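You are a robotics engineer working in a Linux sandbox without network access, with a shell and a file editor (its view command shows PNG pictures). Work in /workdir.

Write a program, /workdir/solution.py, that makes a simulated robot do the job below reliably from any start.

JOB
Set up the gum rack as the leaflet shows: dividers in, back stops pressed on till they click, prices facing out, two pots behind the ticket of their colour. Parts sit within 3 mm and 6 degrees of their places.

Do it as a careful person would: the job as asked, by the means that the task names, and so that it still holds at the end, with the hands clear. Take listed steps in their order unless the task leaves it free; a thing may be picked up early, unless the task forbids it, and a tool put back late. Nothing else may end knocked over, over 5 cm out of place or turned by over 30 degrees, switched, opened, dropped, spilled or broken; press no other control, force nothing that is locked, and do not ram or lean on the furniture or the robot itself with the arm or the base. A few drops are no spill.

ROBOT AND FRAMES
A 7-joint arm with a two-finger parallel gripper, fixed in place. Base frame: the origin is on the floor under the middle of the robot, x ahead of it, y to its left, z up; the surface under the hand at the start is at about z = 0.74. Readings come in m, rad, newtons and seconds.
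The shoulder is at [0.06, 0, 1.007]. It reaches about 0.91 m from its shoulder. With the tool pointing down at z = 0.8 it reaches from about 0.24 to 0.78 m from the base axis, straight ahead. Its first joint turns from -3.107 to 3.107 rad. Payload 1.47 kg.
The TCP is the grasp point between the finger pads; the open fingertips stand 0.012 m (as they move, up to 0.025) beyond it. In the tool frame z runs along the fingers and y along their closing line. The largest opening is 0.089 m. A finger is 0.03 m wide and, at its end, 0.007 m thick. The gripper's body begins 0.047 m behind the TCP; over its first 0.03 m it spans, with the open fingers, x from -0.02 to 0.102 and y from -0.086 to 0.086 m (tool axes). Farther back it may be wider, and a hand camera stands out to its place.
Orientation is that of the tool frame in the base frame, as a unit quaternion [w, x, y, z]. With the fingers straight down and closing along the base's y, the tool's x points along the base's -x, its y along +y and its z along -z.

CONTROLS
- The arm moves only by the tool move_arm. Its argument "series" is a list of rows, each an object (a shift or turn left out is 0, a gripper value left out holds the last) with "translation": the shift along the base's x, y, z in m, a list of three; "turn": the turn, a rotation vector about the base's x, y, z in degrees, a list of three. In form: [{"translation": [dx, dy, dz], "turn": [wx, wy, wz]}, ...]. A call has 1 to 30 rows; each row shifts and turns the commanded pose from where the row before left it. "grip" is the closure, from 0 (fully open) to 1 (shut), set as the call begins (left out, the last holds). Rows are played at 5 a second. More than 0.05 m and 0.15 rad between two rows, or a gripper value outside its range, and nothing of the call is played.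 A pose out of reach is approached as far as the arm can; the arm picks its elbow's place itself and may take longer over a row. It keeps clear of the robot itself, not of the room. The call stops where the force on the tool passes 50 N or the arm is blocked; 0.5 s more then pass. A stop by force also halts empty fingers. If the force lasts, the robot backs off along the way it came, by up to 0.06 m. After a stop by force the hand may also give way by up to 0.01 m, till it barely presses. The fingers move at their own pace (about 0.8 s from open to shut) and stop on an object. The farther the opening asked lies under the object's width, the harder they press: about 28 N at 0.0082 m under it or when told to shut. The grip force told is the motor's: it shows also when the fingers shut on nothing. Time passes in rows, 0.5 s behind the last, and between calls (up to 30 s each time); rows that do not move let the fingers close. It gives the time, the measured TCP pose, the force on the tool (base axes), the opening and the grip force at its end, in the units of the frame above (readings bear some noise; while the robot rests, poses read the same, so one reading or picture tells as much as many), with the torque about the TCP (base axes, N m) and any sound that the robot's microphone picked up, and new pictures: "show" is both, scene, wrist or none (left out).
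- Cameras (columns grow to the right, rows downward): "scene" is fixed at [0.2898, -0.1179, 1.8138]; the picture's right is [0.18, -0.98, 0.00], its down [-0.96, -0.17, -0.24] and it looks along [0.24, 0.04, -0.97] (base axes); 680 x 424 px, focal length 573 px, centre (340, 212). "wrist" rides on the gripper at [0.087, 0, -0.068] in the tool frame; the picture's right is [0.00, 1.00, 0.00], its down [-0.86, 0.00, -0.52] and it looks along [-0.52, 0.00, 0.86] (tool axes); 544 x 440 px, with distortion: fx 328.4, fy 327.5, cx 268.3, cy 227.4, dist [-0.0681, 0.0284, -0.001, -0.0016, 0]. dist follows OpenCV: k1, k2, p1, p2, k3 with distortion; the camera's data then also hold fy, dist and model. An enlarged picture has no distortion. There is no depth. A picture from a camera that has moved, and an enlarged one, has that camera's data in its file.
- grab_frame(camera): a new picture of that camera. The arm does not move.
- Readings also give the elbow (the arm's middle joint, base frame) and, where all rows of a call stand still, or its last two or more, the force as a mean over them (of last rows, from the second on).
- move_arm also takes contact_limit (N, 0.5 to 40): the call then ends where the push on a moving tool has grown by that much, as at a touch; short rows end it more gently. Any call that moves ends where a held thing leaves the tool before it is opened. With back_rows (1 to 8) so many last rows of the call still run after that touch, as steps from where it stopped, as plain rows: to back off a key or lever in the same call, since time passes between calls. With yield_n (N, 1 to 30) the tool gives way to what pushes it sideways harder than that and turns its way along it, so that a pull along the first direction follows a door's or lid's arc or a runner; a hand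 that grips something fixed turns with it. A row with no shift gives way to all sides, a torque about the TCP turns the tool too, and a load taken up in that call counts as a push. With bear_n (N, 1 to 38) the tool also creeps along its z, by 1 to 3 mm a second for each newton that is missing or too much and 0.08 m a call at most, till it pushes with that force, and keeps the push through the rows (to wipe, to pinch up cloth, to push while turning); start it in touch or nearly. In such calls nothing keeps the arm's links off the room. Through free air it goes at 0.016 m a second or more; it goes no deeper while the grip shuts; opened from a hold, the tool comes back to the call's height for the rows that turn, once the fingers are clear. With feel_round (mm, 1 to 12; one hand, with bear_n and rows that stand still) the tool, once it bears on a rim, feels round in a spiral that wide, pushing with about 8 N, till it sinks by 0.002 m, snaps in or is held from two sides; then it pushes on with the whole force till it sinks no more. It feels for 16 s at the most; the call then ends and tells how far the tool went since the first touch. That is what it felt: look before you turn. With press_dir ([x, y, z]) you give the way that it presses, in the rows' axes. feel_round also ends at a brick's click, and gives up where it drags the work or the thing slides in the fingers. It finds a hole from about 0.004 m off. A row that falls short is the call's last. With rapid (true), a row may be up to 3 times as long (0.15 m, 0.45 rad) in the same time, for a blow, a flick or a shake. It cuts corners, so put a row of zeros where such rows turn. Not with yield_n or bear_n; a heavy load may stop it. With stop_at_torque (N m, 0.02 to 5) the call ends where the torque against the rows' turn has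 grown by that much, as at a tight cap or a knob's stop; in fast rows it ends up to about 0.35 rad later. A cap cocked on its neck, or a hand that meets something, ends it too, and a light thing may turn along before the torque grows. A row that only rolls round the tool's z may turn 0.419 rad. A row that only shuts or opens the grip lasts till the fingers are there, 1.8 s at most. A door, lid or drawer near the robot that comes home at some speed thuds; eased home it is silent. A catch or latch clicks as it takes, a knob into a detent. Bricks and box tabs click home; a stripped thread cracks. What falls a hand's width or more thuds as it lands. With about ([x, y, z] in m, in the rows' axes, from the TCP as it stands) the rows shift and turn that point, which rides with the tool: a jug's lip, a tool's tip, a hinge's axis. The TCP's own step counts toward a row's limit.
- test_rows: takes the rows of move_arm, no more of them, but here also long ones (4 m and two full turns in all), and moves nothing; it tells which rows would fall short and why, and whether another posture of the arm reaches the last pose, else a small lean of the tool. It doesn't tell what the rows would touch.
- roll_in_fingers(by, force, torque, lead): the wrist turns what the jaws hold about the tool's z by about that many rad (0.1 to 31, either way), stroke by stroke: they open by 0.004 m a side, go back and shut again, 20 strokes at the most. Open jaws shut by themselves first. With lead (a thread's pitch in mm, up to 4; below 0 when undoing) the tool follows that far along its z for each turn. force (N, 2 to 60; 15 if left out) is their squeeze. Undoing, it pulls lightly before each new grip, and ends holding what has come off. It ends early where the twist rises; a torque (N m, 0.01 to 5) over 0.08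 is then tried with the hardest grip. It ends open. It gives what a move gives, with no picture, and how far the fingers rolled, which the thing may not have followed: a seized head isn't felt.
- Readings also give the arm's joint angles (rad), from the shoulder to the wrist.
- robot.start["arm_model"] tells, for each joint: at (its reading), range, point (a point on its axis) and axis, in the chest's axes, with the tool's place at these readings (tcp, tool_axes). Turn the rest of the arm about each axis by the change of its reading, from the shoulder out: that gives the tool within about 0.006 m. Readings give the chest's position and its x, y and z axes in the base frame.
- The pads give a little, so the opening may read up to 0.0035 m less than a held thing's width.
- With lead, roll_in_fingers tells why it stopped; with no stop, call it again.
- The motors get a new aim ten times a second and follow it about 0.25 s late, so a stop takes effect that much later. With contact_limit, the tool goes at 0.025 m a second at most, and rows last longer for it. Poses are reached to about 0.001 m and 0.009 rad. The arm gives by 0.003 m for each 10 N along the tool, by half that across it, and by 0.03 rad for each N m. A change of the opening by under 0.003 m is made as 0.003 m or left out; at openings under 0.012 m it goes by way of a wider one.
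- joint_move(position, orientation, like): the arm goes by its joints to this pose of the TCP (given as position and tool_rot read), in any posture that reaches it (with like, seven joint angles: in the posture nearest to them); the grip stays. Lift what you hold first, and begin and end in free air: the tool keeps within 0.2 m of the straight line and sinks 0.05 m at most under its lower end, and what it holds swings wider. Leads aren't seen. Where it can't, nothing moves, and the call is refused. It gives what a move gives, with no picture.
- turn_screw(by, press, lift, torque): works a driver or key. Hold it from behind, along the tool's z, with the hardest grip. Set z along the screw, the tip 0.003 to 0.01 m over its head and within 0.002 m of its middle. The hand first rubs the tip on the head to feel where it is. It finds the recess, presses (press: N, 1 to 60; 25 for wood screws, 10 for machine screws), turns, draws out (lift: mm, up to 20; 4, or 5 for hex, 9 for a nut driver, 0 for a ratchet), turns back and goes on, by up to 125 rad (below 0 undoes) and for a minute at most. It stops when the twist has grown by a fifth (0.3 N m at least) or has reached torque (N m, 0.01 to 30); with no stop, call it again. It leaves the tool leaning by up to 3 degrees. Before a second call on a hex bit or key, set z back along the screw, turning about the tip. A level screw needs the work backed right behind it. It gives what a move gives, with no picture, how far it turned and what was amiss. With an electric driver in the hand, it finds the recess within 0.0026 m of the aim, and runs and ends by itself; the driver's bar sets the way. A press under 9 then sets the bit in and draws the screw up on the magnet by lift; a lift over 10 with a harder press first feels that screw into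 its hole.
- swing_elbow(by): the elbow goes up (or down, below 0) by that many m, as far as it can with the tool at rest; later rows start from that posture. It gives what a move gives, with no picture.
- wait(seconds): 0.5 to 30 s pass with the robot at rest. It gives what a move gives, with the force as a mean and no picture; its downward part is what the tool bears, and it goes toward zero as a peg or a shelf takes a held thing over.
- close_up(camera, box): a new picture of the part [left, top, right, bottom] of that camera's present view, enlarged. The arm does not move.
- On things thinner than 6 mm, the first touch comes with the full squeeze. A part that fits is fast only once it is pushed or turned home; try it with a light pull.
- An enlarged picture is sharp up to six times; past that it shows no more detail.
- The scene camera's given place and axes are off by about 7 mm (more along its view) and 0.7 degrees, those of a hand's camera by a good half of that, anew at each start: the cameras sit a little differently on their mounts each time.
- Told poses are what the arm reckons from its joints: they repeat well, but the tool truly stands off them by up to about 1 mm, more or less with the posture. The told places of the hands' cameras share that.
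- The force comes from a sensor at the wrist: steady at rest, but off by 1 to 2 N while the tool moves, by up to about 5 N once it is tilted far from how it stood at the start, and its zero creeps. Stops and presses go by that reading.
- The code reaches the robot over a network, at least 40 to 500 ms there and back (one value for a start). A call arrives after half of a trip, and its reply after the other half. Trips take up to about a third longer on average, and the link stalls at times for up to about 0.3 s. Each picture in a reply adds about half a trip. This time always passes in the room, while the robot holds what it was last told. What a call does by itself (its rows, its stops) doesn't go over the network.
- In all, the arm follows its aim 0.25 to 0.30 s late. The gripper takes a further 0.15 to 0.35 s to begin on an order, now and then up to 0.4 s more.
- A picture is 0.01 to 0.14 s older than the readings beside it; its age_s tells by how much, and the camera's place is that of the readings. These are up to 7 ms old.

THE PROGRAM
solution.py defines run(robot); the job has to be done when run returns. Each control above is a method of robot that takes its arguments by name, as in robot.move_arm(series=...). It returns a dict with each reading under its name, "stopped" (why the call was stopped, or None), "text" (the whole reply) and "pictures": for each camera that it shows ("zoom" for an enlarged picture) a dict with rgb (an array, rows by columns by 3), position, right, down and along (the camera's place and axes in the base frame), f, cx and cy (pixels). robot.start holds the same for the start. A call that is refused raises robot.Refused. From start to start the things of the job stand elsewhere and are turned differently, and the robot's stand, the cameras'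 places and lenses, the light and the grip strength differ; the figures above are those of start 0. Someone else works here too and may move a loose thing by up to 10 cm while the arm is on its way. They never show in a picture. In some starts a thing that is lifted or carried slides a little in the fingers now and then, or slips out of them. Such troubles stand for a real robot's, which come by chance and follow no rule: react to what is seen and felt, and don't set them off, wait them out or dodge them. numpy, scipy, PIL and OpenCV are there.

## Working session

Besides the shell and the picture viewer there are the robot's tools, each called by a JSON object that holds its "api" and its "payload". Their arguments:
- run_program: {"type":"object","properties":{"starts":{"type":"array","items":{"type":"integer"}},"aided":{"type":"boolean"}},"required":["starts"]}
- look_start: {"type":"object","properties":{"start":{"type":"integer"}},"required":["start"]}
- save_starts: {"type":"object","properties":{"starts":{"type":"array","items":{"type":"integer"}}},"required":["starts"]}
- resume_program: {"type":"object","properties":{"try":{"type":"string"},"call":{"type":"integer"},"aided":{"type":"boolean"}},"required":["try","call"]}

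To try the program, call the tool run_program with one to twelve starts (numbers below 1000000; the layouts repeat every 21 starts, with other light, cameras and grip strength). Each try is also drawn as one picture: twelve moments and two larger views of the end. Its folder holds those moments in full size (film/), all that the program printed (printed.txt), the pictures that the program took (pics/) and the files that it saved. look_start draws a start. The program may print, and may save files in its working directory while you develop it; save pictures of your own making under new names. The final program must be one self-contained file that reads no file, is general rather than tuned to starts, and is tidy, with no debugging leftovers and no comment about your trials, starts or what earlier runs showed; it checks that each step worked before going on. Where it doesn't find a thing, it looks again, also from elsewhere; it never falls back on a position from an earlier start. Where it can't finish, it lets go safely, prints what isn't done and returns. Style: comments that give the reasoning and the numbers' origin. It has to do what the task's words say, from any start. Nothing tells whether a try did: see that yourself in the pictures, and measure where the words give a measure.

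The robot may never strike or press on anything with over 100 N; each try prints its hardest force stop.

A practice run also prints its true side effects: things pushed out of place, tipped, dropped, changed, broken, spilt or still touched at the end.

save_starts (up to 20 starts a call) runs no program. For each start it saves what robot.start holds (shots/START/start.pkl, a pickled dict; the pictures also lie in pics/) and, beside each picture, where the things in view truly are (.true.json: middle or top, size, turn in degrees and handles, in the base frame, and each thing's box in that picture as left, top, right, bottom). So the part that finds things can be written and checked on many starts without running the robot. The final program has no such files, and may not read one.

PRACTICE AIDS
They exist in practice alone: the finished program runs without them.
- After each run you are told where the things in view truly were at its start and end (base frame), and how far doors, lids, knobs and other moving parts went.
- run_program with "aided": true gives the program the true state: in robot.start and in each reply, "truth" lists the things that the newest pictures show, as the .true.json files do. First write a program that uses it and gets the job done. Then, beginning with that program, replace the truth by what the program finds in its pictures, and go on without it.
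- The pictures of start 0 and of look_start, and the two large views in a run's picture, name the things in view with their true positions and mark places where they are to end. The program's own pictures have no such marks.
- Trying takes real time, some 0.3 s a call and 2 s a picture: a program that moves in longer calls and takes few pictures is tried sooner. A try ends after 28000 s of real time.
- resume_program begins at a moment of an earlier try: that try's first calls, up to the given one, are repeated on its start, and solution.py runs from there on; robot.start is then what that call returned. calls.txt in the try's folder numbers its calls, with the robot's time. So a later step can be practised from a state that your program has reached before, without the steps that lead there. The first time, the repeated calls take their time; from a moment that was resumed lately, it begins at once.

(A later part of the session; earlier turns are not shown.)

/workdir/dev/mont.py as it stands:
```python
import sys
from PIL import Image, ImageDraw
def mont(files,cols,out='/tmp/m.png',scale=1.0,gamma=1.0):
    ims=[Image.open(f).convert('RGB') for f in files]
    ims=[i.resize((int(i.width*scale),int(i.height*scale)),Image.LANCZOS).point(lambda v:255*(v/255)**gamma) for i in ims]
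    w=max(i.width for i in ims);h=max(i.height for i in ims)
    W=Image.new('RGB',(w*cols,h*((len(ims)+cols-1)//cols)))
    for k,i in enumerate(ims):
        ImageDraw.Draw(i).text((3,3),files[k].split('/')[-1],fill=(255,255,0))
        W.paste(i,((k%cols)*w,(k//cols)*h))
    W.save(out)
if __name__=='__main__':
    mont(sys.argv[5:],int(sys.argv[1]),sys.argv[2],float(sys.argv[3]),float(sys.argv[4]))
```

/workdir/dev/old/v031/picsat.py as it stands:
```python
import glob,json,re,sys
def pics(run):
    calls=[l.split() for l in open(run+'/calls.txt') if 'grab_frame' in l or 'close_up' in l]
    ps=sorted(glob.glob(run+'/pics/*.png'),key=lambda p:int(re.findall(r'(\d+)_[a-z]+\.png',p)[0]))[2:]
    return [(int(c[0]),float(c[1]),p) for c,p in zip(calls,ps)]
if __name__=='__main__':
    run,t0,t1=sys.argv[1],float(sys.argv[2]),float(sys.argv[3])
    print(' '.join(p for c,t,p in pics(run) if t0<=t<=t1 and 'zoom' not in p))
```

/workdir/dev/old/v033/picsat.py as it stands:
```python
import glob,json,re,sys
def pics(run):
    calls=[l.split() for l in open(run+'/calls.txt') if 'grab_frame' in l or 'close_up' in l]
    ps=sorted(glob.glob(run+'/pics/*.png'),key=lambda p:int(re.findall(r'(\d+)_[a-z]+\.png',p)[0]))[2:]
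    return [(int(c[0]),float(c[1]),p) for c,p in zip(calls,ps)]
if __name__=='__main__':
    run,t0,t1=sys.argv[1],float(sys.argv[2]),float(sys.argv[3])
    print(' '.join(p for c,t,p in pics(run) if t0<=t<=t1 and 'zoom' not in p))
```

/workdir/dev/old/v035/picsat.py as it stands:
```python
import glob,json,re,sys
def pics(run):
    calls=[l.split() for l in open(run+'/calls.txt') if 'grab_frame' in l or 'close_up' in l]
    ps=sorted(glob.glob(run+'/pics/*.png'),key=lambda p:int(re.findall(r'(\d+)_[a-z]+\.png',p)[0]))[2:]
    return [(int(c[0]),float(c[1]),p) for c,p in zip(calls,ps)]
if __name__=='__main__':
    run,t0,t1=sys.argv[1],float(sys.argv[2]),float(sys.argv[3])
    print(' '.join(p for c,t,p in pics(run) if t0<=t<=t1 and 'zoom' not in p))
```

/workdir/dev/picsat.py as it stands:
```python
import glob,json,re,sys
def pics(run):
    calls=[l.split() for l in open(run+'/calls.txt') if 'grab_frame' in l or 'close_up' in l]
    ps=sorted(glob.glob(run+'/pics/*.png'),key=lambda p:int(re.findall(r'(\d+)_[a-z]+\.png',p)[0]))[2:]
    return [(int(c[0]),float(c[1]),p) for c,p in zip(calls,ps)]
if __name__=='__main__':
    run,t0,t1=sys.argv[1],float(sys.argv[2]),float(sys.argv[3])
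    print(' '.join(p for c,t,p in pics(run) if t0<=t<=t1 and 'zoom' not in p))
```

View /tmp/a.png

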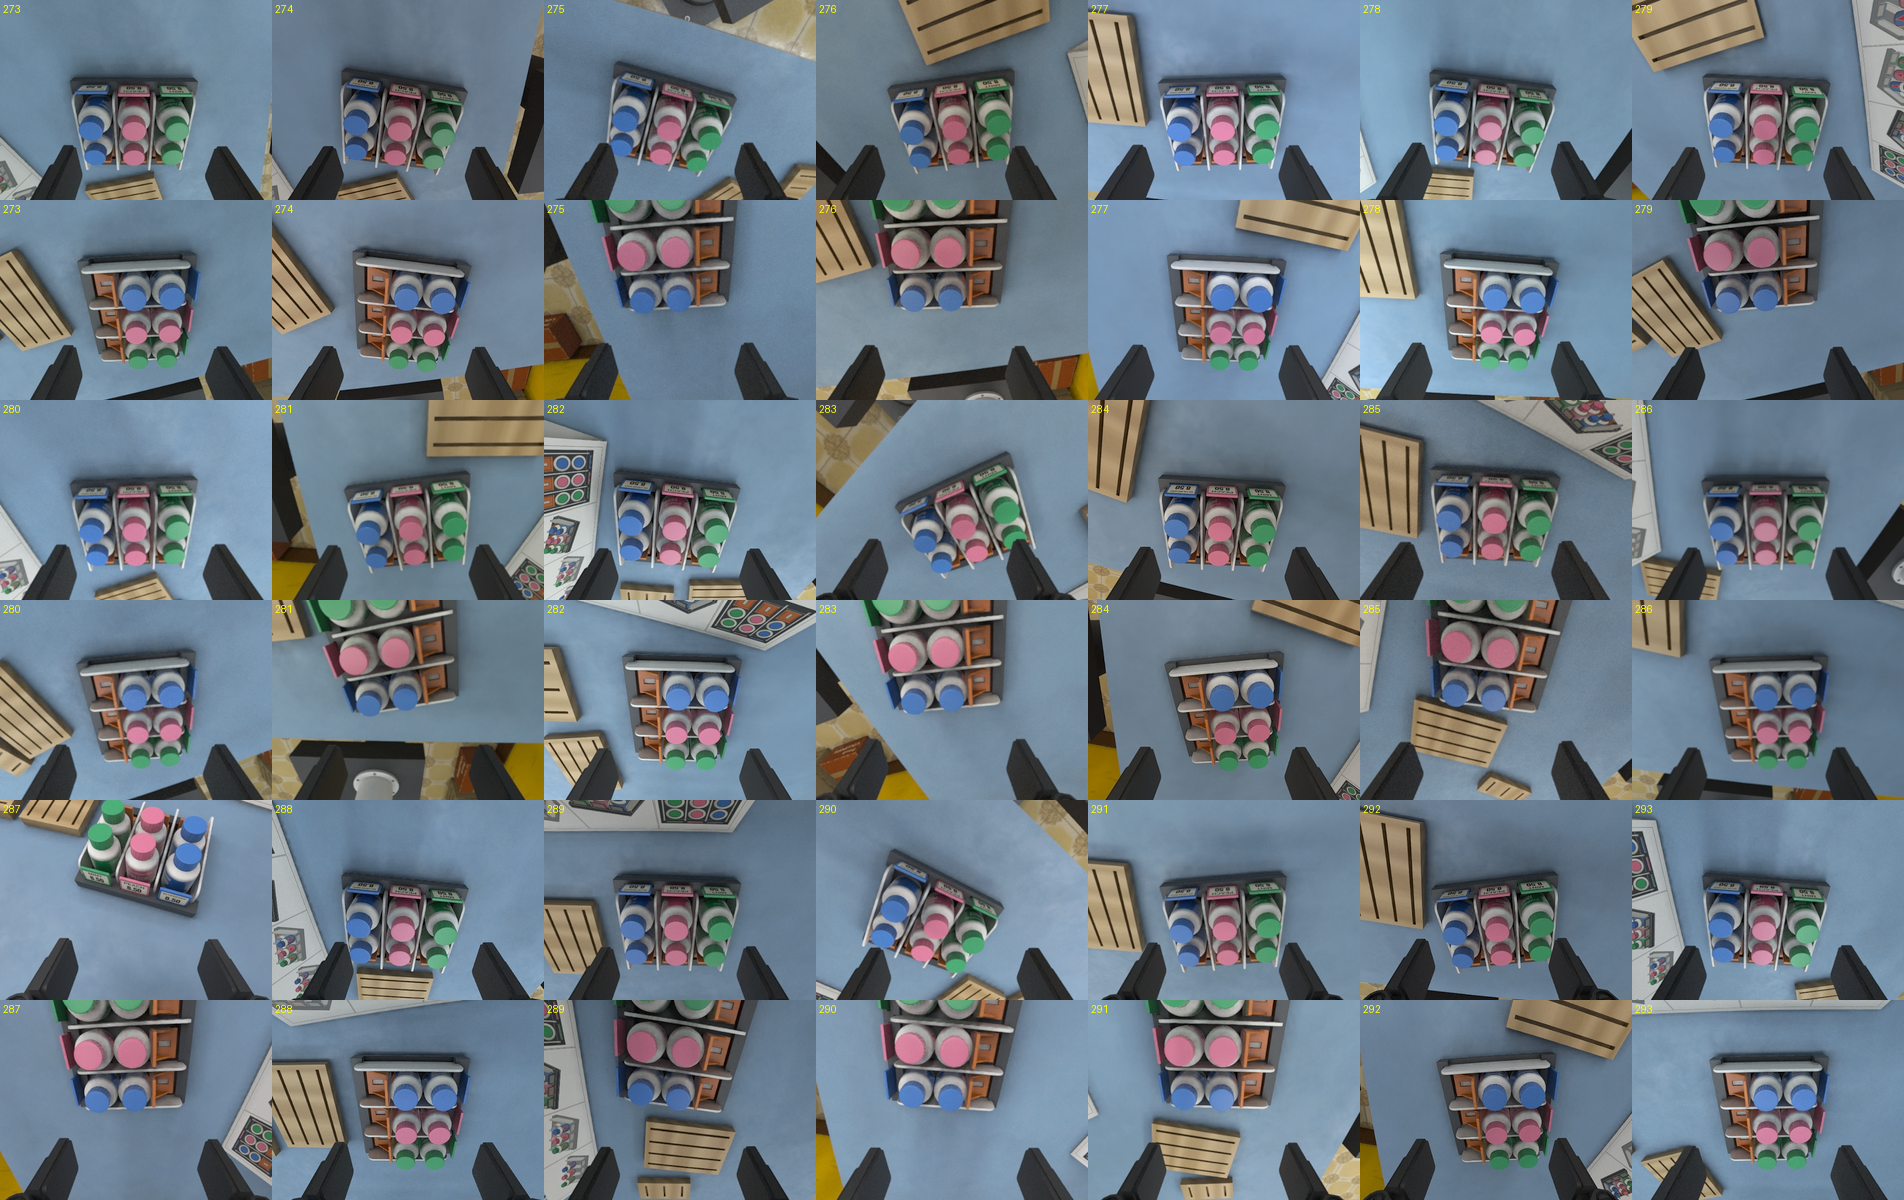

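View /tmp/b.png

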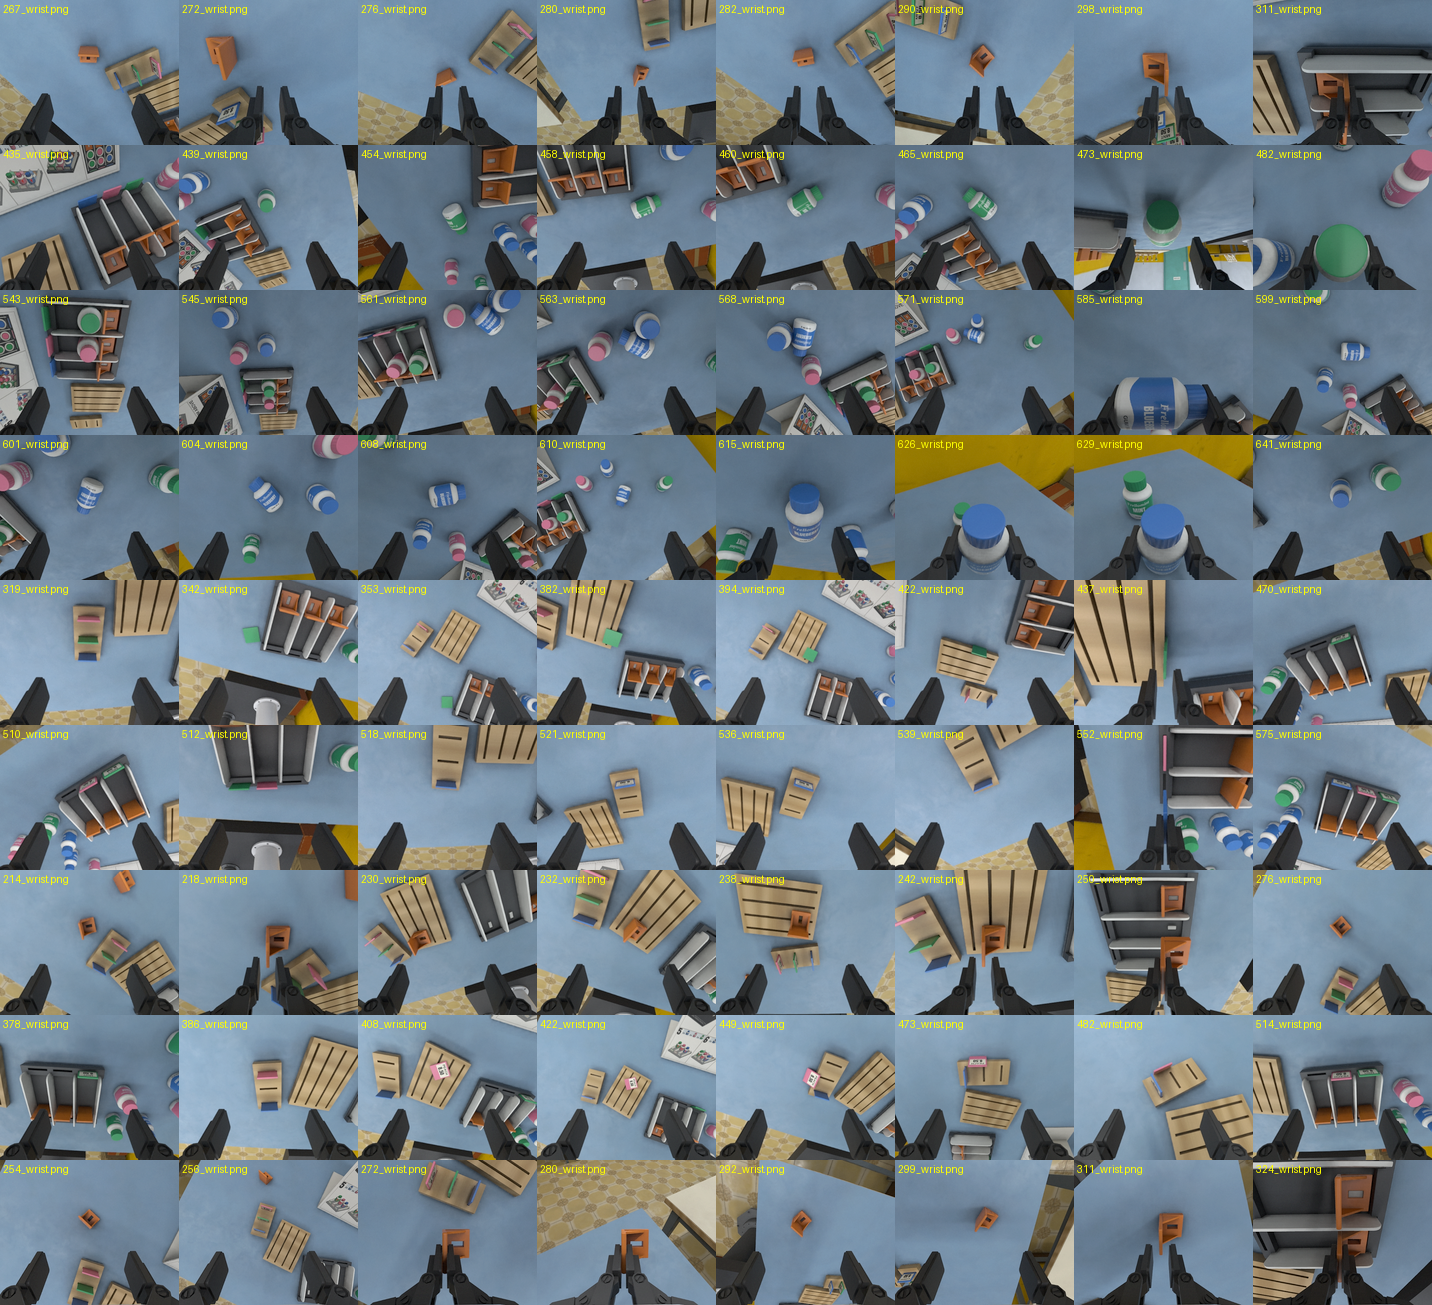

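```bash
cd /workdir && ev(){ f=($(python3 dev/picsat.py runs/$1 $2 $3)); n=${#f[@]}; for i in $(seq 0 6); do echo ${f[$(( i*(n-1)/6 ))]}; done; }
python3 dev/mont.py 7 /tmp/b.png 0.33 0.8 $(ev 049_start285 768 823) $(ev 049_start285 922 986) $(ev 049_start289 1000 1066) $(ev 049_start292 608 678) $(ev 048_start275 182 555) $(ev 048_start275 795 1666)
md5sum solution.py runs/048_start273/solution.py runs/049_start293/solution.py dev/old/v048/solution.py; grep -cE 'log\(|dbg_|FAKE|ENDS|#DBG|truth|open\(|pickle' solution.py
```

```text
98732be2cdce02b3d90ceb08021140fc  solution.py
98732be2cdce02b3d90ceb08021140fc  runs/048_start273/solution.py
98732be2cdce02b3d90ceb08021140fc  runs/049_start293/solution.py
98732be2cdce02b3d90ceb08021140fc  dev/old/v048/solution.py
0
```

View /tmp/b.png

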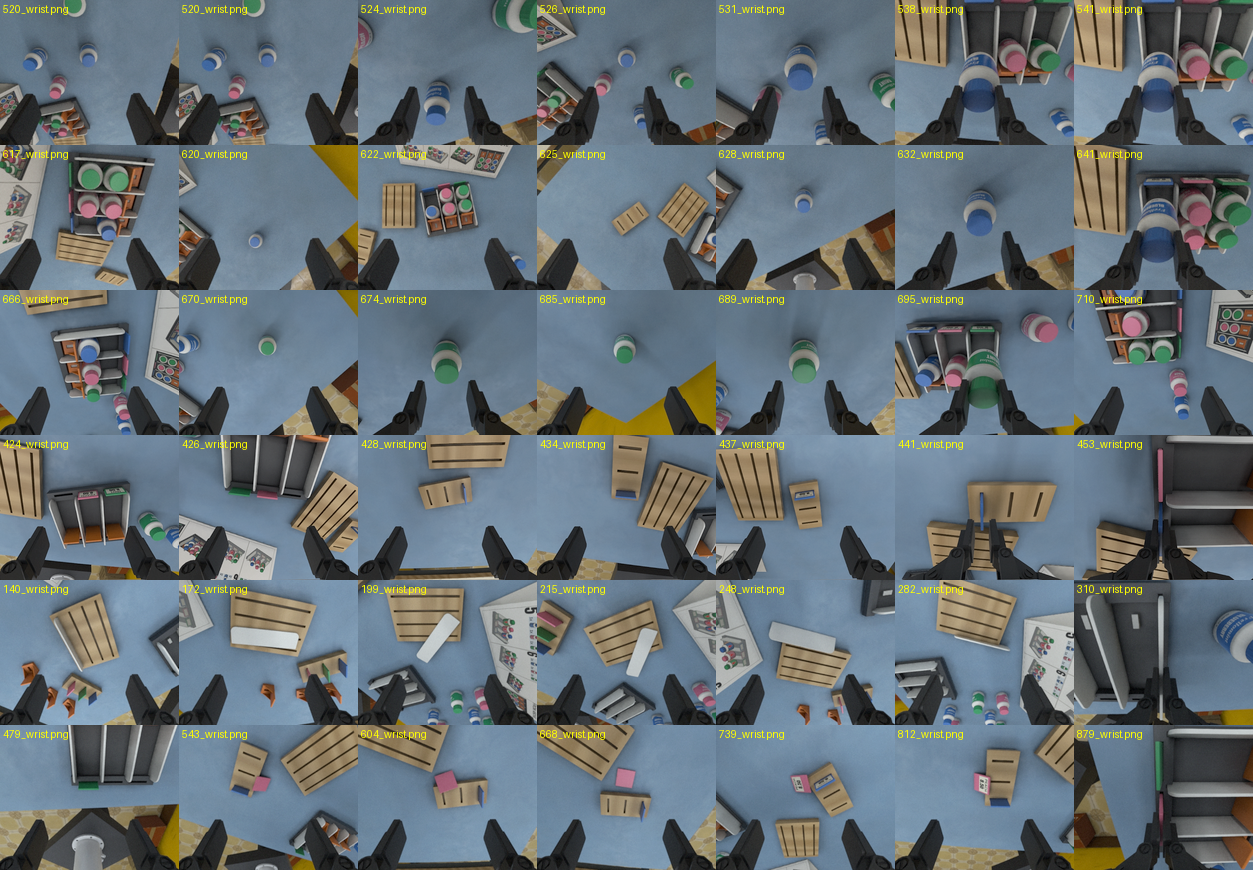

